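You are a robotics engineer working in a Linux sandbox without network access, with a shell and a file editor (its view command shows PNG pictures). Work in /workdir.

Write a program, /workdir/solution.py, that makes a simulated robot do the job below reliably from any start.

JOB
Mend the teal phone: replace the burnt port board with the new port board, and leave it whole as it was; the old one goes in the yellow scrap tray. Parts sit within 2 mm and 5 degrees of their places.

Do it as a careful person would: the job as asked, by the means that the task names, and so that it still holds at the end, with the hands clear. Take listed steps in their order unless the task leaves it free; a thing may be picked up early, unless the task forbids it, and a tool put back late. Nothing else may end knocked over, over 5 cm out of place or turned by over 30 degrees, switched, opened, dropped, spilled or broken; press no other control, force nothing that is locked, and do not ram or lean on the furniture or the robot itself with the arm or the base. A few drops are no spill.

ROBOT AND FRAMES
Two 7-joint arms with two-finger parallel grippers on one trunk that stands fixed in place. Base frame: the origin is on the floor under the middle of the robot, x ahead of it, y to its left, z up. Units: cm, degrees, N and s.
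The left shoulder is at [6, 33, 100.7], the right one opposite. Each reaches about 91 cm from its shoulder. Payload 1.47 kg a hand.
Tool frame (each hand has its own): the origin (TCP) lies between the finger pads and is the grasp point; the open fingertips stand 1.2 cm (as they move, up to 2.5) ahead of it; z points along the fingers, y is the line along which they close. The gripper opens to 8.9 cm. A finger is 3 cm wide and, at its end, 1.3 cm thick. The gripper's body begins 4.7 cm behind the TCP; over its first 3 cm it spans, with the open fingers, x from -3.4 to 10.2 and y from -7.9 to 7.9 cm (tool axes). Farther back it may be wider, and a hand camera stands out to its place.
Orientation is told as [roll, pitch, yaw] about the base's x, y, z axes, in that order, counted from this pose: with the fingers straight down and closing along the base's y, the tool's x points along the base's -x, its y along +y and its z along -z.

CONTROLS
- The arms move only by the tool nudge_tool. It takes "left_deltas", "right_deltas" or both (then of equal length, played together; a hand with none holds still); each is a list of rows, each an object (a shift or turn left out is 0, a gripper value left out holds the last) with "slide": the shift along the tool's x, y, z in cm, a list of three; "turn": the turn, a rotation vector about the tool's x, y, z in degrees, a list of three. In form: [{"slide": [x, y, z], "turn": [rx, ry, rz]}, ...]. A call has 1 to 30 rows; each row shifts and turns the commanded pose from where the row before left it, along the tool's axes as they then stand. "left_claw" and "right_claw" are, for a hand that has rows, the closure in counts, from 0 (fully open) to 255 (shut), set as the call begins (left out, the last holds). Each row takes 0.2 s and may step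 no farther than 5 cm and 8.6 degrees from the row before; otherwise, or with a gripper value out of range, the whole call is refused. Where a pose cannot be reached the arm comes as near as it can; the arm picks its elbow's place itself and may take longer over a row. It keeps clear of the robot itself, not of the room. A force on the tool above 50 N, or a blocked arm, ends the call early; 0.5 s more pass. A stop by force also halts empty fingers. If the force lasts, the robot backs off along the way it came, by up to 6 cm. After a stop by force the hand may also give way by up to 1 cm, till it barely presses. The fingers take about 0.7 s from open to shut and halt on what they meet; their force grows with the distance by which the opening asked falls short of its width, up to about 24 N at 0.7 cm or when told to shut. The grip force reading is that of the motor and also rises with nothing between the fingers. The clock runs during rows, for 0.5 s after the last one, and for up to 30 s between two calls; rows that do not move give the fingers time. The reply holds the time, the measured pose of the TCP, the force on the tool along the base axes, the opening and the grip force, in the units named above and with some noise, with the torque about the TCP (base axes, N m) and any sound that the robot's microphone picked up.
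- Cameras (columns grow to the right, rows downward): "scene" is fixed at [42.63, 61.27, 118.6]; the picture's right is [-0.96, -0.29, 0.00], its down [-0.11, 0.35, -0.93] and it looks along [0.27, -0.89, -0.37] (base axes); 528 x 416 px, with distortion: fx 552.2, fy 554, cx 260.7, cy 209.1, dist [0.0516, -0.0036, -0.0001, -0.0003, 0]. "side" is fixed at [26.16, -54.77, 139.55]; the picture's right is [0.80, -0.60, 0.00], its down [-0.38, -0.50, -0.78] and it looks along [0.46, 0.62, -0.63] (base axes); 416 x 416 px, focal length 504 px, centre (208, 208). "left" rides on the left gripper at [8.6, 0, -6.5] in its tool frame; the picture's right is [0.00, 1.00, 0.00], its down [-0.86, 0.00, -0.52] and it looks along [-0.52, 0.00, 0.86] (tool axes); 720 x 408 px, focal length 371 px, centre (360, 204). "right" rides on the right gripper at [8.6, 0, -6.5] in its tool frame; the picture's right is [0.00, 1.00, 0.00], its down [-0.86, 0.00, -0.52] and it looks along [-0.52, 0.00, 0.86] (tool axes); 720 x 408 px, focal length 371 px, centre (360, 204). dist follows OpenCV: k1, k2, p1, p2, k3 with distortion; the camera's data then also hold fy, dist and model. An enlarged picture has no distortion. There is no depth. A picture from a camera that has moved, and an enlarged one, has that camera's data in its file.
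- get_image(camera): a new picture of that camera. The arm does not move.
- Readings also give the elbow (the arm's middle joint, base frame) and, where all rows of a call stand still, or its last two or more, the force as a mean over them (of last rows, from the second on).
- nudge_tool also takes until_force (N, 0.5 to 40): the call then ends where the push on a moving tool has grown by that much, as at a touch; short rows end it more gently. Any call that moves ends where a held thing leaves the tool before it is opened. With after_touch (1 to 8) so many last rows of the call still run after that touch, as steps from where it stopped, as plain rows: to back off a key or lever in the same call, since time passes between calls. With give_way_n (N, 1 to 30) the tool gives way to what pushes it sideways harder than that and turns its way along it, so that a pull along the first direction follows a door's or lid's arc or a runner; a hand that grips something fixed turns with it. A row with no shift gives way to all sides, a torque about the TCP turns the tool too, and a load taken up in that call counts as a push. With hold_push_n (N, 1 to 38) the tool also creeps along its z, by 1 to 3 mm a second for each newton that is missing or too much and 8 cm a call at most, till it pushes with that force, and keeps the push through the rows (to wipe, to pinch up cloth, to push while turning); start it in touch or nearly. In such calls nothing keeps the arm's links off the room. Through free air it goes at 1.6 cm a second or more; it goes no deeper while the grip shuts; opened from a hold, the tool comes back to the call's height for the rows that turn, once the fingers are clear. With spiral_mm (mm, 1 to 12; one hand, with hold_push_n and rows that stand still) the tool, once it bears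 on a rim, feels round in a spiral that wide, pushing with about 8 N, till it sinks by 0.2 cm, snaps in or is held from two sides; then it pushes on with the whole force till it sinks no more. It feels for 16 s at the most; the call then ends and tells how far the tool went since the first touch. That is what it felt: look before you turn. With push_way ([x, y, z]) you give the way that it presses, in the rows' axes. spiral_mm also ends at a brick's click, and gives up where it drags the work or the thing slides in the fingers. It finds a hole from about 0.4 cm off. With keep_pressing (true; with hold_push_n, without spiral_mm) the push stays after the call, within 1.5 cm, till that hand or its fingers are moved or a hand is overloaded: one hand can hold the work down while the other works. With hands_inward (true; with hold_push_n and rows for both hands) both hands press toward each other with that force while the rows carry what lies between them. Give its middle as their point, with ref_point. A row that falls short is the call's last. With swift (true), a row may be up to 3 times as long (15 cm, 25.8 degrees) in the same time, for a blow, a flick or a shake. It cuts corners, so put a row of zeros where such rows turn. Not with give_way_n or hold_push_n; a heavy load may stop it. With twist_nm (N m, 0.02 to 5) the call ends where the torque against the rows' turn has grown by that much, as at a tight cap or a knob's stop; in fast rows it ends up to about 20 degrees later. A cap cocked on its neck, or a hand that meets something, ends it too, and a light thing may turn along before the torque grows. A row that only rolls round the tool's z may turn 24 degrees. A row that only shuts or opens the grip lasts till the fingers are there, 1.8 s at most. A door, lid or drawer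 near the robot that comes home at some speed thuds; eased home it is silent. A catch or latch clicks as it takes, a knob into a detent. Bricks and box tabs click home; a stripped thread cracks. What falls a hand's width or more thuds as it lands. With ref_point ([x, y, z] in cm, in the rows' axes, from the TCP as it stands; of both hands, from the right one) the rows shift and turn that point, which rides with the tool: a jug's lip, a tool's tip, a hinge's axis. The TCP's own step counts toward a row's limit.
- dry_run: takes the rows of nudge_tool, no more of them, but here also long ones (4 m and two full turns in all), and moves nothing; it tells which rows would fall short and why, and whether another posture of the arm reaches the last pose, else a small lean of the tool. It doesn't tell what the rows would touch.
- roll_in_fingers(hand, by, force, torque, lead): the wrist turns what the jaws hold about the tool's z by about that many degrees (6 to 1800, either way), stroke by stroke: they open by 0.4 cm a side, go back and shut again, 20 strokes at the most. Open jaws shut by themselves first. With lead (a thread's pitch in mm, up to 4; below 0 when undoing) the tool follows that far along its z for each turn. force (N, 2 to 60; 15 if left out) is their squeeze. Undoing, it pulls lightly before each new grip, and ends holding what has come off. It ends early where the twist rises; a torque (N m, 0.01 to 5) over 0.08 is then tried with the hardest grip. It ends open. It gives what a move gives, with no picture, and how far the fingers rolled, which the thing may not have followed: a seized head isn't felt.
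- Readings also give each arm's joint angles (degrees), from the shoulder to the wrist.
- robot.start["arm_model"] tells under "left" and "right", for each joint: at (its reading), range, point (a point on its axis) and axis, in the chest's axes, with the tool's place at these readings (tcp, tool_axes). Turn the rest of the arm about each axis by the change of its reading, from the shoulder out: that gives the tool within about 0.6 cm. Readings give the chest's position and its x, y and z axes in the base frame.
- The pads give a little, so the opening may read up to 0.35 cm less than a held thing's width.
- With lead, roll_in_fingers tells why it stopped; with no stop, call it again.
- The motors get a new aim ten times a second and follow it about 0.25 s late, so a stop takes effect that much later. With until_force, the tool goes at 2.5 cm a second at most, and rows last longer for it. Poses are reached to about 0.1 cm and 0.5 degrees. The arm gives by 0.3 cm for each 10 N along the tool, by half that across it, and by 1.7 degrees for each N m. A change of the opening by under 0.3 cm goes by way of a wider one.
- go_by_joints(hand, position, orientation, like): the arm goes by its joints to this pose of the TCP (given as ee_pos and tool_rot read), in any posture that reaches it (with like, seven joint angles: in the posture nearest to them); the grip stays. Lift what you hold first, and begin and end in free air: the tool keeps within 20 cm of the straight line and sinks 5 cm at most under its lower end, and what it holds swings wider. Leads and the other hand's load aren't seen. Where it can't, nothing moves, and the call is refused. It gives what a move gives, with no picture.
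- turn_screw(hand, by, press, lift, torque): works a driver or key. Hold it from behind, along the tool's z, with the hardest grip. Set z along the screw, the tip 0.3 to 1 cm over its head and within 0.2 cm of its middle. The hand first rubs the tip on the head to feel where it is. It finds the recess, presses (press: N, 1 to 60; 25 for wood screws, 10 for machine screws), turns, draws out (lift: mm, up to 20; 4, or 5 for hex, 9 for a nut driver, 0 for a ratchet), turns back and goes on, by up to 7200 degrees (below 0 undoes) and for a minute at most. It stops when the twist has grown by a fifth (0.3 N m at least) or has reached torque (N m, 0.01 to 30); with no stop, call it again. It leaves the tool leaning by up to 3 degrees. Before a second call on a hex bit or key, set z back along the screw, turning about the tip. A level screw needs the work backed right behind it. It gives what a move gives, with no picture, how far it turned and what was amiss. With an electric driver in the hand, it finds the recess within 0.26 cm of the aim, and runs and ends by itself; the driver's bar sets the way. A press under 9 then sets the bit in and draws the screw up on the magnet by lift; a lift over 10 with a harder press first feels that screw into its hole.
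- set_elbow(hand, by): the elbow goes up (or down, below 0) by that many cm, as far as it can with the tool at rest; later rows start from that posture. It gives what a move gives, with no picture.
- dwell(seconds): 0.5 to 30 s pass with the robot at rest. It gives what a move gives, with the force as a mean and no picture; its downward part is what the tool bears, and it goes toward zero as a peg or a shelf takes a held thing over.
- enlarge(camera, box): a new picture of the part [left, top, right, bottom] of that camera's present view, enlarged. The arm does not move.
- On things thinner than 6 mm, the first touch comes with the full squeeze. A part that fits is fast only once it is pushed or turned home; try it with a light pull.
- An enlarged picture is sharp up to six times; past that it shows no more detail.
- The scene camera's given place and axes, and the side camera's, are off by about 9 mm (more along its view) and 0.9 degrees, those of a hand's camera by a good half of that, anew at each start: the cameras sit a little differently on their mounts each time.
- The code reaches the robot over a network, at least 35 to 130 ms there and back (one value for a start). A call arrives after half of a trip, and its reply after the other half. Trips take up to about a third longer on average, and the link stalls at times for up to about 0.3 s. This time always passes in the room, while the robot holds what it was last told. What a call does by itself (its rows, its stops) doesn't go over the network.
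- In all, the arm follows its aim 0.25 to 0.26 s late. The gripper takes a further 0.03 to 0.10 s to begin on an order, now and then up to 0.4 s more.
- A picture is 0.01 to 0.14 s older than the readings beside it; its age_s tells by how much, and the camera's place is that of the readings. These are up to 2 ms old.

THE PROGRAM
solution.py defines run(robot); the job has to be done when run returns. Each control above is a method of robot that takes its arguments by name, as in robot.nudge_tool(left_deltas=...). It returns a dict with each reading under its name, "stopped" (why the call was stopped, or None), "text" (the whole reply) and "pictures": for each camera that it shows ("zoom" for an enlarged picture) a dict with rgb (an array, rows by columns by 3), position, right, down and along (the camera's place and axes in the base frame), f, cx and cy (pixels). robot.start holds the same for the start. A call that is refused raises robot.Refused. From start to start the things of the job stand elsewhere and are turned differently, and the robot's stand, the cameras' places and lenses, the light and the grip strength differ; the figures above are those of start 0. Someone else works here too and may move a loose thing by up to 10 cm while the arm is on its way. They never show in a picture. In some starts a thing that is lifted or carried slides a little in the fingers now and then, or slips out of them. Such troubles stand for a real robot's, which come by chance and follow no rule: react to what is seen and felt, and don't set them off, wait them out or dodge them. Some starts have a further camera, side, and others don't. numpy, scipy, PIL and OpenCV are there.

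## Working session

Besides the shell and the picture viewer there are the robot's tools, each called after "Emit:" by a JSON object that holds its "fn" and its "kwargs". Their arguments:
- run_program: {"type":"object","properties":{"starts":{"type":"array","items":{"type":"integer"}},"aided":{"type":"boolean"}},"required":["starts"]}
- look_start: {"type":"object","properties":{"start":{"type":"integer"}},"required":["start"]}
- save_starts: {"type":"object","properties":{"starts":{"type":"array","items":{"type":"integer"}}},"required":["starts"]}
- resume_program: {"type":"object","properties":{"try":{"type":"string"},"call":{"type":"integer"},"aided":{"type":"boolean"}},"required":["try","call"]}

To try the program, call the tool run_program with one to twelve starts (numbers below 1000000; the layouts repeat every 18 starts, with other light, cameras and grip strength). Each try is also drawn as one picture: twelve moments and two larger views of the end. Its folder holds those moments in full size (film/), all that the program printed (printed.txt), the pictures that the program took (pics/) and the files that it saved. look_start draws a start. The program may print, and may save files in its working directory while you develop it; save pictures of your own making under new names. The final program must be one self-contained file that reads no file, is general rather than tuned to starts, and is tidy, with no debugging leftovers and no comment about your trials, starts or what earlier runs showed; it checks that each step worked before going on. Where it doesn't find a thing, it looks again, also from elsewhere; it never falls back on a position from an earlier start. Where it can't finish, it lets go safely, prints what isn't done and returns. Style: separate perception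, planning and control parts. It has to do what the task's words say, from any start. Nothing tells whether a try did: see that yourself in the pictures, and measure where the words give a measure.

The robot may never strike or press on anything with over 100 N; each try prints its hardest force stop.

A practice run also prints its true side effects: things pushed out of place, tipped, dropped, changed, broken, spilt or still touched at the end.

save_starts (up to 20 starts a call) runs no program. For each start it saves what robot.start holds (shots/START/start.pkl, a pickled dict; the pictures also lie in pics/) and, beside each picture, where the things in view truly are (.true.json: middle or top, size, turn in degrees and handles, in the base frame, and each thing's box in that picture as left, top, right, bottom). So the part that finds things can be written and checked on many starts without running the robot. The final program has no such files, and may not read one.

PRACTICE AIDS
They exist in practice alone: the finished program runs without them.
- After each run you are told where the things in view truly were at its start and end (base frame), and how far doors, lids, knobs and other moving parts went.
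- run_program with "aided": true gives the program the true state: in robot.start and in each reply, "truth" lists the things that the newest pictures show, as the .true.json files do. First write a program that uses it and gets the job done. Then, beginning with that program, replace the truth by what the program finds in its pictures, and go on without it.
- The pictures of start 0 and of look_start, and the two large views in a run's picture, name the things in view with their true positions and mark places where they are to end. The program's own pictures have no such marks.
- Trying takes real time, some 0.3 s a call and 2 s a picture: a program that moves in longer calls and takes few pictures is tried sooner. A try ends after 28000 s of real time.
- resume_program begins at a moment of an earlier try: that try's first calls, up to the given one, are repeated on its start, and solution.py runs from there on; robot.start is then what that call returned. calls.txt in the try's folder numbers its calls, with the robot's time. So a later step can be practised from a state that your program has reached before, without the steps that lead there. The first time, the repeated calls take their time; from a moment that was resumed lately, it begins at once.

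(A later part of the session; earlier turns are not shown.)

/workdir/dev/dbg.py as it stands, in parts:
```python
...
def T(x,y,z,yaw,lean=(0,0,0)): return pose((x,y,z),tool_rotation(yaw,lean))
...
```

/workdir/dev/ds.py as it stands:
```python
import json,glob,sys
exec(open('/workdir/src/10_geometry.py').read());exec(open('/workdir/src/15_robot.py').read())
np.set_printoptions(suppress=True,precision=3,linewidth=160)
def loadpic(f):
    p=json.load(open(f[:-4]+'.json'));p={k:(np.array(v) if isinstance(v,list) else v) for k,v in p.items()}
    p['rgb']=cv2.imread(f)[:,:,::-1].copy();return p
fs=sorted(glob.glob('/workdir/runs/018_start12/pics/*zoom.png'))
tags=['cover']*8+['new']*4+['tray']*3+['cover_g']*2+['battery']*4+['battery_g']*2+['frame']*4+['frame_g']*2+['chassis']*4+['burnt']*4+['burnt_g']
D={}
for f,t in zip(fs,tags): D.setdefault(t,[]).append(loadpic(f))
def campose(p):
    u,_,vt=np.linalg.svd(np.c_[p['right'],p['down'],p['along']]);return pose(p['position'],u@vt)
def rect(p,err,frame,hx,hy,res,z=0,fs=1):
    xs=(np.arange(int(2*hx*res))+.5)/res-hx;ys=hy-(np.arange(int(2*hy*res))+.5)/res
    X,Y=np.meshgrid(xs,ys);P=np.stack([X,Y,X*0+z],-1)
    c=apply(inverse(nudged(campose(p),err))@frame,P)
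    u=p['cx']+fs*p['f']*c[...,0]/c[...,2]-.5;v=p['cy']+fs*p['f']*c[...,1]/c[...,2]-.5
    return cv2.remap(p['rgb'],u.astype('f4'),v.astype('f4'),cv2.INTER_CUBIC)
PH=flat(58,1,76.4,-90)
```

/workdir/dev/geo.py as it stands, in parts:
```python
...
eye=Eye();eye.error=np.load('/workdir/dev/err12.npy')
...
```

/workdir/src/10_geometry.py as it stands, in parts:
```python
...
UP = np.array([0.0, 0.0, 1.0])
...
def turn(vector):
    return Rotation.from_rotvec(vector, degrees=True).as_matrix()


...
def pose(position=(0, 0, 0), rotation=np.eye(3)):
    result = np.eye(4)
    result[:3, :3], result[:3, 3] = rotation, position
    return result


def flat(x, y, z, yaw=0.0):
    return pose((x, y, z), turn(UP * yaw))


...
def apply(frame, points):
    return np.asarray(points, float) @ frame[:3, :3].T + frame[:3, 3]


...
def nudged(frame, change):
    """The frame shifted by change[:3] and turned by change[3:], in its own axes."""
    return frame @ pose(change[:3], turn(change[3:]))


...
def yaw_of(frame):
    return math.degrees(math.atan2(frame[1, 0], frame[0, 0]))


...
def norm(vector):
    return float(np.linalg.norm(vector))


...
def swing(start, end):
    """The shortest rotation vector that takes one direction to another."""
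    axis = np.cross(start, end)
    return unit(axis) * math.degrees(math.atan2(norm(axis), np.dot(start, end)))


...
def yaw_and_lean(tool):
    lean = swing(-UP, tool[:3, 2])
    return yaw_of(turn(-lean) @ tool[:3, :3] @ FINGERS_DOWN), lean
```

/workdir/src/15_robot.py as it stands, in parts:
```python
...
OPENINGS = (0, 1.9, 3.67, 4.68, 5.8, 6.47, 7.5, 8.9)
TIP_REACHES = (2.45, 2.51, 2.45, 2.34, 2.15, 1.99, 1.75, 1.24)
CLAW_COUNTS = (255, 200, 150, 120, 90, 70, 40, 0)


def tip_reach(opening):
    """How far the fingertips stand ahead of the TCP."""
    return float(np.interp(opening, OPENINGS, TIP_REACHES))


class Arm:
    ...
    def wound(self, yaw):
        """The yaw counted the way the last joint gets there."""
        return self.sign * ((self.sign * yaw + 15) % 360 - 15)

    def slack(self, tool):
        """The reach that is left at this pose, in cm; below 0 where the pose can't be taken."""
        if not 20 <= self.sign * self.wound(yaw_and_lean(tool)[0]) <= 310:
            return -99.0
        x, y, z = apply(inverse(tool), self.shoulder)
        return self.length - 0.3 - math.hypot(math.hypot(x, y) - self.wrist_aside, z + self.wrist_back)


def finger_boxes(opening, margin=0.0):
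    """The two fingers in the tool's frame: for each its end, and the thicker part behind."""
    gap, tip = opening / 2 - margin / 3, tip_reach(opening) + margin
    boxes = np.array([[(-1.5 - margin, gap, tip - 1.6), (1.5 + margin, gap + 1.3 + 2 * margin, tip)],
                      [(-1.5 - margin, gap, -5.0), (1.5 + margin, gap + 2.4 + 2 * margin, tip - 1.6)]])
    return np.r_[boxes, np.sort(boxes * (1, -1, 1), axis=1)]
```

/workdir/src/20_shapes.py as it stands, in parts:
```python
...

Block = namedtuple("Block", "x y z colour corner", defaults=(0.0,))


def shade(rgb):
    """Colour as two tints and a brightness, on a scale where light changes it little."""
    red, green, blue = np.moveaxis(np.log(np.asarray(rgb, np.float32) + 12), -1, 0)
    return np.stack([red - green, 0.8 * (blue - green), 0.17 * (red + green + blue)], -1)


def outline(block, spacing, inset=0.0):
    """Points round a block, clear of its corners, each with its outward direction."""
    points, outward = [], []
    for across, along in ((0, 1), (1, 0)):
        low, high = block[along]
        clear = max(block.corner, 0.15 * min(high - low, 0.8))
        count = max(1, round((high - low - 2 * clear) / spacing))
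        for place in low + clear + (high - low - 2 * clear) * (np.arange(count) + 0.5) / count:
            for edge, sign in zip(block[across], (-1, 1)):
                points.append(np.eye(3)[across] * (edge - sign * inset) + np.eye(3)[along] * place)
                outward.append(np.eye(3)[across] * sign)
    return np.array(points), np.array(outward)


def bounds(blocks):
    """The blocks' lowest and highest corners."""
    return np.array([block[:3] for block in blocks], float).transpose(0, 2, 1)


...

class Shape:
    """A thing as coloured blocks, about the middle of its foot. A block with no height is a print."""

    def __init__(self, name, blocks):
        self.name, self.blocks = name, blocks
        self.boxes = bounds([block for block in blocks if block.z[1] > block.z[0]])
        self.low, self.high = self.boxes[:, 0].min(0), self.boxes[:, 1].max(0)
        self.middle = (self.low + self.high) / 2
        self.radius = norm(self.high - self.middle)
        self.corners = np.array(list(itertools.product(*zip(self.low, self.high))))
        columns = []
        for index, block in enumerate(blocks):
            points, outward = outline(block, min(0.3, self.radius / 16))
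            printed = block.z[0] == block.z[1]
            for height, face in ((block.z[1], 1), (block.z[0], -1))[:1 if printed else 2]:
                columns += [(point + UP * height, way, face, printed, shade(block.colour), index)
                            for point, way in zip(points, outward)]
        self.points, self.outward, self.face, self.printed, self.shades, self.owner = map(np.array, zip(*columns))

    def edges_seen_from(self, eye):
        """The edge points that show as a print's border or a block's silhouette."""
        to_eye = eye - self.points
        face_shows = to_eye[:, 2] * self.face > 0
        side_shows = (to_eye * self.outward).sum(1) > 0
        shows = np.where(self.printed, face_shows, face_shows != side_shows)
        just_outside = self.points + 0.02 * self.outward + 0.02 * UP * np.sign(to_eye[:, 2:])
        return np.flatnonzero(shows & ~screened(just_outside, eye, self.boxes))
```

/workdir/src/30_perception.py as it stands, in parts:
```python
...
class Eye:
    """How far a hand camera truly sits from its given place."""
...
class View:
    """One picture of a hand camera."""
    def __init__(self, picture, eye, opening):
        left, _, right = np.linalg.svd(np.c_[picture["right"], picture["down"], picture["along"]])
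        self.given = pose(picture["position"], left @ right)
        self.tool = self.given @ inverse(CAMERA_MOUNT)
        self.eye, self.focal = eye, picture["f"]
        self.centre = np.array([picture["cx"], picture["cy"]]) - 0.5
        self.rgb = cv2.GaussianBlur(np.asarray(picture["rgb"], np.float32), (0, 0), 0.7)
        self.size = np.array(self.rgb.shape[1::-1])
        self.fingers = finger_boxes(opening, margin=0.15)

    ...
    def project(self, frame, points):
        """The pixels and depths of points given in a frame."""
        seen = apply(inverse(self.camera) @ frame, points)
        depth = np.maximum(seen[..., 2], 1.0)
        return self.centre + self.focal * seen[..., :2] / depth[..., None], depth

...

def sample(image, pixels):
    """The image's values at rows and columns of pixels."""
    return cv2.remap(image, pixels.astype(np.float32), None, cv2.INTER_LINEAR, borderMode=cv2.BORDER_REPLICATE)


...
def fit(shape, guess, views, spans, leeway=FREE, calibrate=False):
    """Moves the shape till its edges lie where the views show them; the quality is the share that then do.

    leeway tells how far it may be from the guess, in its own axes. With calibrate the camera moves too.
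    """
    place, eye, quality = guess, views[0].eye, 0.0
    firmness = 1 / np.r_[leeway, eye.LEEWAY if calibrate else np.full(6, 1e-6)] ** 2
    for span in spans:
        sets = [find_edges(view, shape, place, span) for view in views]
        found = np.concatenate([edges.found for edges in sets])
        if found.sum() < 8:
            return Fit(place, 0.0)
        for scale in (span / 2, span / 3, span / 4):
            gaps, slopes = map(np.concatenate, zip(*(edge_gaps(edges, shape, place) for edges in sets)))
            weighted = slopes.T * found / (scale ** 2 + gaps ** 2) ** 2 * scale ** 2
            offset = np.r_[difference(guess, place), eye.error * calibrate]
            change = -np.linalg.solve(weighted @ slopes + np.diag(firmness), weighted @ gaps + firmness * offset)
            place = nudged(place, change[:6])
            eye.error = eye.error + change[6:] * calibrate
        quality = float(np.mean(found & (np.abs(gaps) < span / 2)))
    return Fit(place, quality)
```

Emit:
{"fn": "resume_program", "kwargs": {"try": "018_start12", "call": 103}}

```text
start 12: the program ran to its end; ended at 317 s after 97 calls; force stops 0; side effects: none; picture: runs/023_start12/film.png
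truly, at the start (base frame, cm): new port board middle [50.4, -12.7, 75.6], turned -1.0 degrees; teal back cover middle [58.0, 1.0, 76.8], turned -90.0 degrees; scrap top [64.1, -18.0, 74.6], turned -8.0 degrees; board rest middle [50.4, -12.7, 74.8], turned -91.0 degrees; orange phone middle [54.0, -41.0, 74.6], turned -86.0 degrees; yellow scrap tray middle [64.1, -18.0, 75.1], turned -8.0 degrees; new phone screen middle [69.0, -42.0, 75.6], turned 90.0 degrees; screen rest middle [69.0, -42.0, 74.8], turned -90.0 degrees
truly, at the end (base frame, cm): new port board middle [50.4, -12.7, 75.6], turned -1.0 degrees; grey speaker frame middle [49.9, 16.3, 74.5], turned -90.0 degrees; orange phone battery middle [49.9, 1.0, 74.5], turned -90.0 degrees; teal back cover middle [66.9, 1.2, 74.6], turned -90.0 degrees; burnt port board middle [58.0, 6.0, 76.6], turned -90.0 degrees; scrap top [64.1, -18.0, 74.6], turned -8.0 degrees; board rest middle [50.4, -12.7, 74.8], turned -91.0 degrees; yellow scrap tray middle [64.1, -18.0, 75.1], turned -8.0 degrees; phone leaflet middle [89.3, 4.0, 87.3], turned -90.0 degrees
still -13   5  21 |-13   5  20 |-13   5  21 |-13   5  21 |-13   5  21 |-13   5  20 |-13   5  20 |-13   5  21
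x+.04 -10   1  19 | -8  10   6 | -8   9   9 |-12   8  10 | -6   5   9 | -7  15   9 |-11  15  10 | -7   9   8
x-.04  -8   3   3 | -4   3   2 |  0   3   2 | -4   7   1 | -6  11   1 | -4  11  12 | -4   2  11 |  1   6  10
y+.04  -9   7   9 | -9   4   9 | -4  10   9 | -4   4   8 | -4   1   9 |-10  10   7 |-10   5   8 | -3   9  -4
y-.04  -2   6  -3 | -6   5  -1 | -5   9   0 | -5  12  -1 | -4   3   0 | -5   8  -1 | -5  12  -1 | -8   4   8
z-.2  -6   8   0 | -5   7  -1 | -3   6  -1 | -3   5   1 |  1   3  -1 | -8   4   2 | -8   2   3 | -7   2  10
z+.2  -5   3   3 | -4   2   5 | -2  10   1 | -3   8  10 | -1  12   9 | -5  12   8 | -8  10  10 | -4  10   2
z-.2 slow  -2   9  -1 | -1  10   6 | -5   9  -6 | -2   8   4 |  3   5   3 | -8  10   1 | -8  12   1 |  2   5  12
z+.2 rest   0   4   3 | -1   2   3 | -5   5   2 | -4   3   4 | -3   7   2 | -4   7   4 | -3   4   5 | -7   5  -3
z+-1  -3   8  -3 | -6   9   4 |  0   4   2 | -9  10  10 | -5  14   5 | -3  12  10 | -6  12   9 | -1   4  13
z+-1 fast  -9   7   0 | -7  10   0 |  1  10   0 | -3  12   7 | -3  13  -1 | -1   7  -1 | -7  13  -1 |  6  10  -1
still   4  10  -4 |  4  10  -4 |  4  10  -4 |  4  10  -4 |  4  10  -4 |  4  10  -4 |  4  10  -4 |  4  10  -4
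```

```bash
cd /workdir; for d in runs/013_* runs/014_*; do echo $d $(wc -l < $d/calls.txt) $(tail -1 $d/calls.txt); grep -i -E "left the|slip|lost|drop" $d/printed.txt | cut -c1-210 | head -5; done; python3 - <<'E'
import pickle,numpy as np
s=pickle.load(open('shots/0/start.pkl','rb'))
for k in ('left','right'): print(s['arm_model'][k]['range'])
print(s.keys()); print(s['pictures']['left'].keys())
E
```

```text
runs/013_start1 38 38 55.0 s get_image
runs/013_start12 38 38 55.0 s get_image
runs/013_start14 10 10 16.9 s get_image
stopped in row 4 (right hand): the held thing left the tool; the commanded pose is now the measured one [] 0.0 [53.35, -6.63, 80.4] {'name': 'new port board', 'centre': [52.7, -5.0, 74.4], 'size': [1.6, 3.8, 0.
runs/013_start2 28 28 42.6 s get_image
stopped in row 8 (right hand): the held thing left the tool; the commanded pose is now the measured one [] 0.0 [49.57, -6.02, 80.5] {'name': 'new port board', 'centre': [51.4, -9.6, 75.2], 'size': [1.6, 3.8, 0.
runs/013_start20 8 8 13.6 s get_image
stopped in row 11 (right hand): the held thing left the tool; the commanded pose is now the measured one [] 0.01 [47.57, -3.01, 80.4] {'name': 'new port board', 'centre': [46.4, -5.4, 74.4], 'size': [1.6, 3.8, 
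runs/013_start8 8 8 14.4 s get_image
runs/014_start14 10 10 15.4 s get_image
stopped in row 10 (right hand): the held thing left the tool; the commanded pose is now the measured one [] 1.37 [54.78, -11.97, 80.44] {'name': 'new port board', 'centre': [55.1, -13.7, 74.6], 'size': [1.6, 3.
runs/014_start20 32 32 45.5 s get_image
runs/014_start8 20 20 30.0 s get_image
stopped in row 7 (right hand): the held thing left the tool; the commanded pose is now the measured one [] 1.15 [52.42, -6.07, 80.52] {'name': 'new port board', 'centre': [51.9, -5.0, 74.4], 'size': [1.6, 3.8, 
[[-175.0, 175.0], [-116.0, 118.0], [-175.0, 175.0], [-3.0, 181.0], [-175.0, 175.0], [-95.0, 178.0], [-175.0, 175.0]]
[[-175.0, 175.0], [-116.0, 118.0], [-175.0, 175.0], [-3.0, 181.0], [-175.0, 175.0], [-95.0, 178.0], [-175.0, 175.0]]
dict_keys(['stopped', 'text', 'clock', 'left_ee_pos', 'left_tool_rot', 'left_wrist_force', 'left_torque', 'left_gripper_width', 'left_gripper_force', 'left_joint angles', 'left_elbow', 'right_ee_pos', 'right_tool_rot', 'right_wrist_force', 'right_torque', 'right_gripper_width', 'right_gripper_force', 'right_joint angles', 'right_elbow', 'chest position', 'chest axes', 'pictures', 'arm_model'])
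dict_keys(['position', 'right', 'down', 'along', 'f', 'cx', 'cy', 'age_s', 'rgb'])
```

```bash
cd /workdir; python3 - <<'E'
s=open('src/10_geometry.py').read()
s=s.rstrip('\n')+'''


def levelled(frame):
    """The frame without its tilt, whichever side is up."""
    up = frame[:3, 2] * np.sign(frame[2, 2])
    return pose(frame[:3, 3], turn(swing(up, UP)) @ frame[:3, :3])


def boxes_meet(frame, boxes, other_frame, other_boxes):
    """Whether any box of one set cuts any of the other; a box is its lowest and its highest corner."""
    first, second = frame[:3, :3].T, other_frame[:3, :3].T
    axes = np.r_[first, second, np.cross(first[:, None], second).reshape(9, 3)]
    (middle, half), (other_middle, other_half) = (
        (apply(place, corners.mean(1)) @ axes.T, np.ptp(corners, axis=1) / 2 @ np.abs(axes @ place[:3, :3]).T)
        for place, corners in ((frame, boxes), (other_frame, other_boxes)))
    return bool((np.abs(middle[:, None] - other_middle) <= half[:, None] + other_half + 1e-9).all(2).any())


'''
open('src/10_geometry.py','w').write(s)

s=open('src/15_robot.py').read()
i=s.index('def finger_boxes')
s=s[:i]+'''def finger_boxes(narrowest, widest, margin=0.0):
    """The room that the fingers take as they move between two openings, in the tool's frame."""
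    inner, outer, tip = narrowest / 2, widest / 2 + FINGER_THICKNESS + margin, tip_reach(narrowest)
    half = FINGER_HALF_WIDTH + margin
    boxes = np.array([[(-half, inner, tip - 1.6), (half, outer, tip)],
                      [(-half, inner, -5.0), (half, outer + 1.1, tip - 1.6)]])
    return np.r_[boxes, np.sort(boxes * (1, -1, 1), axis=1)]


'''
s=s.replace('''CLAW_COUNTS = (255, 200, 150, 120, 90, 70, 40, 0)
''','''CLAW_COUNTS = (255, 200, 150, 120, 90, 70, 40, 0)
WIDE_OPEN = OPENINGS[-1]
FINGER_HALF_WIDTH, FINGER_THICKNESS = 1.45, 1.3
GRIPPER_BODY = np.array([[(-3.6, -8.1, -7.7), (10.4, 8.1, -4.5)], [(-5.5, -8.1, -25.0), (11.5, 8.1, -7.7)]])
''').replace('if not 20 <= self.sign * self.wound(yaw_and_lean(tool)[0]) <= 310','if not 25 <= self.sign * self.wound(yaw_and_lean(tool)[0]) <= 305')
open('src/15_robot.py','w').write(s)

s=open('src/20_shapes.py').read()
s=s.replace('''Block = namedtuple("Block", "x y z colour corner", defaults=(0.0,))
''','''Block = namedtuple("Block", "x y z colour corner", defaults=(None, 0.0))
Hold = namedtuple("Hold", "x y yaw width")
''')
i=s.index('class Shape');j=s.index('    def edges_seen_from')
s=s[:i]+'''class Shape:
    """A thing as blocks about the middle of its foot, with the holds by which it may be taken, best first.

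    The first block has the thing's main colour. One with no height is a print; one with no colour only takes room.
    """

    def __init__(self, name, blocks, holds=()):
        self.name, self.holds = name, holds
        self.blocks = [block for block in blocks if block.colour]
        self.colours = list(dict.fromkeys(block.colour for block in self.blocks))
        self.boxes = bounds([block for block in blocks if block.z[1] > block.z[0]])
        self.low, self.high = self.boxes[:, 0].min(0), self.boxes[:, 1].max(0)
        self.middle = (self.low + self.high) / 2
        self.radius = norm(self.high - self.middle)
        self.corners = np.array(list(itertools.product(*zip(self.low, self.high))))
        columns = []
        for block in self.blocks:
            points, outward = outline(block, min(0.3, self.radius / 16))
            printed = block.z[0] == block.z[1]
            for height, face in ((block.z[1], 1), (block.z[0], -1))[:1 if printed else 2]:
                columns += [(point + UP * height, way, face, printed, shade(block.colour), len(points) ** -0.5)
                            for point, way in zip(points, outward)]
        self.points, self.outward, self.face, self.printed, self.shades, self.weights = map(np.array, zip(*columns))

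    def centre(self, place):
        return apply(place, self.middle)

    def lowest(self, place):
        return apply(place, self.corners)[:, 2].min()

'''+s[j:]
s=s.rstrip('\n')+'''

    def stencil(self, cell, flipped):
        """The view from above as weights, a layer for each colour; round it the main colour counts against."""
        steps = np.arange(-(count := math.ceil(self.radius / cell) + 2), count + 1) * cell
        x, y = np.meshgrid(steps, -steps if flipped else steps)
        layers = np.zeros((*x.shape, len(self.colours)), np.float32)
        for block in sorted(self.blocks, key=lambda block: -block.z[0] if flipped else block.z[1]):
            inside = (block.x[0] < x) & (x < block.x[1]) & (block.y[0] < y) & (y < block.y[1])
            layers[inside] = np.eye(len(self.colours))[self.colours.index(block.colour)]
        covered = layers.any(2)
        ring = ndimage.binary_dilation(covered, iterations=2) & ~covered
        roots = np.sqrt(layers.sum((0, 1)))
        layers /= np.maximum(roots, 1) * roots.sum()
        layers[ring, 0] = -0.6 / ring.sum()
        return layers


'''
s=s.replace('def outline(block, spacing, inset=0.0):','def outline(block, spacing):').replace('* (edge - sign * inset) +','* edge +')
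open('src/20_shapes.py','w').write(s)

s=open('src/30_perception.py').read()
s=s.replace('finger_boxes(opening, margin=0.15)','finger_boxes(opening - 0.1, opening, margin=0.2)')
s=s.replace('''        quality = float(np.mean(found & (np.abs(gaps) < span / 2)))
''','''        weights = np.concatenate([shape.weights[edges.index] for edges in sets])
        quality = float(np.average(found & (np.abs(gaps) < span / 2), weights=weights))
''')
s=s.rstrip('\n')+'''


def ground_grid(centre, reach, cell, height):
    """Points of a level square, in rows along y and columns along x."""
    steps = np.arange(-(count := round(reach / cell)), count + 1) * cell
    return np.stack(np.broadcast_arrays(centre[0] + steps, centre[1] + steps[:, None], height), -1)


def top_view(view, grid):
    """The shades that a view shows at a grid's points, and where it shows any."""
    pixels, _ = view.project(np.eye(4), grid)
    return shade(sample(view.rgb, pixels)), sample(view.open_part, pixels, cv2.BORDER_CONSTANT) > 0.9


def scan(shape, views, centre, reach, heights, flips=(False,)):
    """Where, by its colours, the shape may lie level with its foot at one of the heights; the likeliest first."""
    cell, shades, found = shape.radius / 11, shade(shape.colours), []
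    for flipped, height in itertools.product(flips, heights):
        top = shape.high[2] - shape.blocks[0].z[0] if flipped else shape.blocks[0].z[1]
        grid = ground_grid(centre, reach + shape.radius, cell, height + top)
        likeness, count = 0.0, 0.1
        for seen, shown in (top_view(view, grid) for view in views):
            unlike = np.linalg.norm(seen[:, :, None] - shades, axis=3)
            likeness, count = likeness + np.exp(-(unlike / 0.35) ** 2) * shown[..., None], count + shown[..., None]
        likeness, stencil = (likeness / count).astype(np.float32), shape.stencil(cell, flipped)
        half, yaws = len(stencil) // 2, range(0, 360, 12)
        scores = np.array([cv2.matchTemplate(likeness, spun(stencil, yaw), cv2.TM_CCORR) for yaw in yaws])
        best = scores.max(0)
        for row, column in np.argwhere((best == ndimage.maximum_filter(best, half)) & (best > 0.2)):
            place = flat(*grid[row + half, column + half, :2], height, yaws[scores[:, row, column].argmax()])
            found.append((best[row, column], nudged(place, (0, 0, shape.high[2], 180, 0, 0)) if flipped else place))
    places = []
    for _, place in sorted(found, key=lambda entry: -entry[0]):
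        if all(norm(place[:2, 3] - other[:2, 3]) > shape.radius for other in places):
            places.append(place)
    return places


def spun(image, yaw):
    """A square top view turned about its middle."""
    half = len(image) // 2
    return cv2.warpAffine(image, cv2.getRotationMatrix2D((half, half), -yaw, 1), image.shape[:2])


'''
s=s.replace('''def sample(image, pixels):
    """The image's values at rows and columns of pixels."""
    return cv2.remap(image, pixels.astype(np.float32), None, cv2.INTER_LINEAR, borderMode=cv2.BORDER_REPLICATE)''','''def sample(image, pixels, beyond=cv2.BORDER_REPLICATE):
    """The image's values at rows and columns of pixels."""
    return cv2.remap(image, pixels.astype(np.float32), None, cv2.INTER_LINEAR, borderMode=beyond)''')
s=s.replace('''margin=0.2)

''','''margin=0.2)
        self.open_part = np.ones(self.rgb.shape[:2], np.float32)
        for box in self.fingers:
            corners, _ = self.project(self.tool, list(itertools.product(*box.T)))
            cv2.fillConvexPoly(self.open_part, cv2.convexHull(corners.astype(np.int32)), 0)

''')
open('src/30_perception.py','w').write(s)
E
cat > src/25_parts.py <<'E'
def mark(x, y, z, colour):
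    return Block(x, y, (z, z), colour)


def mirrored(x, y, z):
    """A colourless block and its mirror image across the x axis."""
    return [Block(x, y, z), Block(x, (-y[1], -y[0]), z)]


def port_board(name, base, metal, pad):
    return Shape(name, [
        Block((-0.8, 0.8), (-1.9, 1.9), (0, 0.12), base, 0.2),
        Block((-0.2, 0.78), (-0.69, 0.69), (0.12, 0.44), metal),
        Block((-0.8, -0.25), (-0.4, 0.4), (0.12, 0.39), metal),
        Block((0.0, 0.4), (1.1, 1.5), (0.12, 0.2), pad),
        Block((0.21, 0.51), (-1.62, -0.95), (0.12, 0.19), BLACK),
    ], [Hold(0, y, 90, 1.6) for y in (0, -1, 1)] + [Hold(x, 0, 0, 3.8) for x in (0, -1, 1)])


TEAL, BLACK, CREAM, WHITE = (45, 145, 135), (42, 42, 40), (225, 215, 180), (215, 212, 208)
GREY, ORANGE, COPPER, YELLOW = (92, 95, 93), (218, 145, 48), (228, 155, 85), (205, 158, 25)

COVER = Shape("cover", [
    Block((-6.19, 6.19), (-2.9, 2.9), (0, 0.8), TEAL, 0.7),
    mark((4.01, 5.51), (0.32, 2.12), 0.85, BLACK),
], [Hold(x, 0, 0, 5.8) for x in (0, -2, 2, -4, 4)])
BATTERY = Shape("battery", [
    mark((-1.97, 2.79), (-2.21, 2.21), 0.53, ORANGE),
    mark((-2.95, -1.97), (-2.2, 2.2), 0.56, CREAM),
    Block((-2.97, 2.97), (-2.2, 2.2), (0, 0.5)),
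], [Hold(x, 0, 0, 4.4) for x in (0, -1.5, 1.5)] + [Hold(0, y, 90, 5.95) for y in (0, -1, 1)])
FRAME = Shape("frame", [
    Block((-5.97, -3.48), (-2.61, 2.61), (0, 0.59), GREY, 0.5),
    Block((2.64, 5.97), (-2.61, 2.61), (0, 0.59), GREY, 0.5),
    Block((-3.48, 2.64), (-2.35, 2.35), (0, 0.1), GREY, 1.2),
    mark((-5.43, -4.02), (-1.91, -0.1), 0.62, CREAM),
    mark((-5.27, -4.18), (-1.75, -0.26), 0.62, BLACK),
    mark((3.81, 5.55), (-2.0, 0.21), 0.62, COPPER),
    *mirrored((-3.4, -2.4), (2.25, 2.45), (0, 0.4)), *mirrored((1.6, 2.6), (2.25, 2.45), (0, 0.4)),
], [Hold(x, 0, 0, 5.22) for x in (4.3, -4.7)])
NEW_BOARD = port_board("new board", (40, 90, 150), (205, 200, 185), (225, 190, 80))
BURNT_BOARD = port_board("burnt board", (62, 48, 40), (95, 80, 58), (150, 115, 45))
REST = Shape("board rest", [Block((-1.7, 1.7), (-2.9, 2.9), (0, 1.2), WHITE)])
TRAY = Shape("scrap tray", [Block((-5, 5), (-4, 4), (0, 1.75), YELLOW, 0.8)])
TRAY_WALLS = bounds([*mirrored((-5, 5), (3.7, 4), (0, 1.8)), Block((-5, 5), (-4, 4), (0, 0.4)),
                     Block((-5, -4.7), (-4, 4), (0, 1.8)), Block((4.7, 5), (-4, 4), (0, 1.8))])
TRAY_FLOOR = 0.4

# The opened phone in its holder, in the frame of the cover as it sits on the phone.
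PHONE_HEIGHT = 2.2
PHONE = Shape("phone", [
    Block((-6.22, 6.22), (-2.92, 2.92), (-0.3, -0.05), BLACK, 0.7),
    mark((-1.85, 2.21), (-0.41, 2.03), -0.03, WHITE),
    mark((-4.07, 3.25), (-1.57, -0.84), -0.05, (215, 135, 50)),
    Block((3.25, 5.6), (-2.1, 2.1), (-0.05, 0.35)),
    *mirrored((-6.05, -3.9), (1.55, 2.15), (-0.05, 0.2)),
    Block((-7.5, 7.5), (-2.9, 2.9), (-1.4, -0.15)),
    Block((-8.45, 8.45), (-2.95, 2.95), (-2.2, -1.4)),
    Block((-10.35, 10.35), (-1.15, 1.15), (-2.2, -1.2)),
    Block((7.5, 10.0), (-0.6, 0.6), (-1.4, -0.2)),
])
SEATS = {COVER: flat(0, 0, 0), BATTERY: flat(-0.38, 0, 0.1), FRAME: flat(0, 0, 0),
         NEW_BOARD: flat(-4.97, 0, -0.05), BURNT_BOARD: flat(-4.97, 0, -0.05)}


E
cd dev; cat > t3.py <<'E'
from geo import *
import pickle,time
for n in range(18):
    st=pickle.load(open(f'../shots/{n}/start.pkl','rb'));tr={}
    for c in ('left','right','scene'):
        for t in json.load(open(f'../shots/{n}/pics/000_{c}.true.json'))['things']: tr[t['name']]=t
    vs=[View(st['pictures'][s],Eye(),8.9) for s in ('left','right')];o=[]
    for S,nm,H in ((COVER,'teal back cover',np.arange(62,90,3)),(TRAY,'yellow scrap tray',[74.2]),(NEW_BOARD,'new port board',[75.4])):
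        t=time.time();c=scan(S,vs,(62,0),35,H);t=time.time()-t;T=tr[nm]
        k=[i for i,p in enumerate(c) if norm(p[:2,3]-T['centre'][:2])<4]
        o.append('%d/%d %s %4d %.1fs'%(k[0],len(c),(S.centre(c[k[0]])-T['centre']).round(1),(yaw_of(c[k[0]])-T['yaw']+180)%360-180,t) if k else 'MISS/%d'%len(c))
    print(n,' | '.join(o))
E
python3 t3.py
```

```text
0 0/8 [-1.  -0.4  0.6]    5 3.9s | 0/1 [-0.3 -0.5 -0. ]    1 0.0s | 59/98 [-1.8 -0.2  0. ]   93 5.0s
1 0/9 [-0.4  0.2  0.6]    5 3.2s | 0/1 [-0.5  0.  -0. ]    5 0.0s | 6/92 [0.  0.1 0. ]   11 4.1s
2 0/5 [-0.3  0.2  0.6]   -6 3.3s | 0/1 [-0.6  0.7 -0. ]   -6 0.0s | 77/94 [-1.4  1.7  0. ]   65 3.9s
3 0/7 [-1.6  0.2  0.6]   -6 3.3s | 0/1 [-1.5 -0.  -0. ] -176 0.0s | 16/82 [-2.4 -1.   0. ]  103 4.0sTraceback (most recent call last):
  File "/workdir/dev/t3.py", line 9, in <module>
    t=time.time();c=scan(S,vs,(62,0),35,H);t=time.time()-t;T=tr[nm]
                                                             ~~^^^^
KeyError: 'yellow scrap tray'
```

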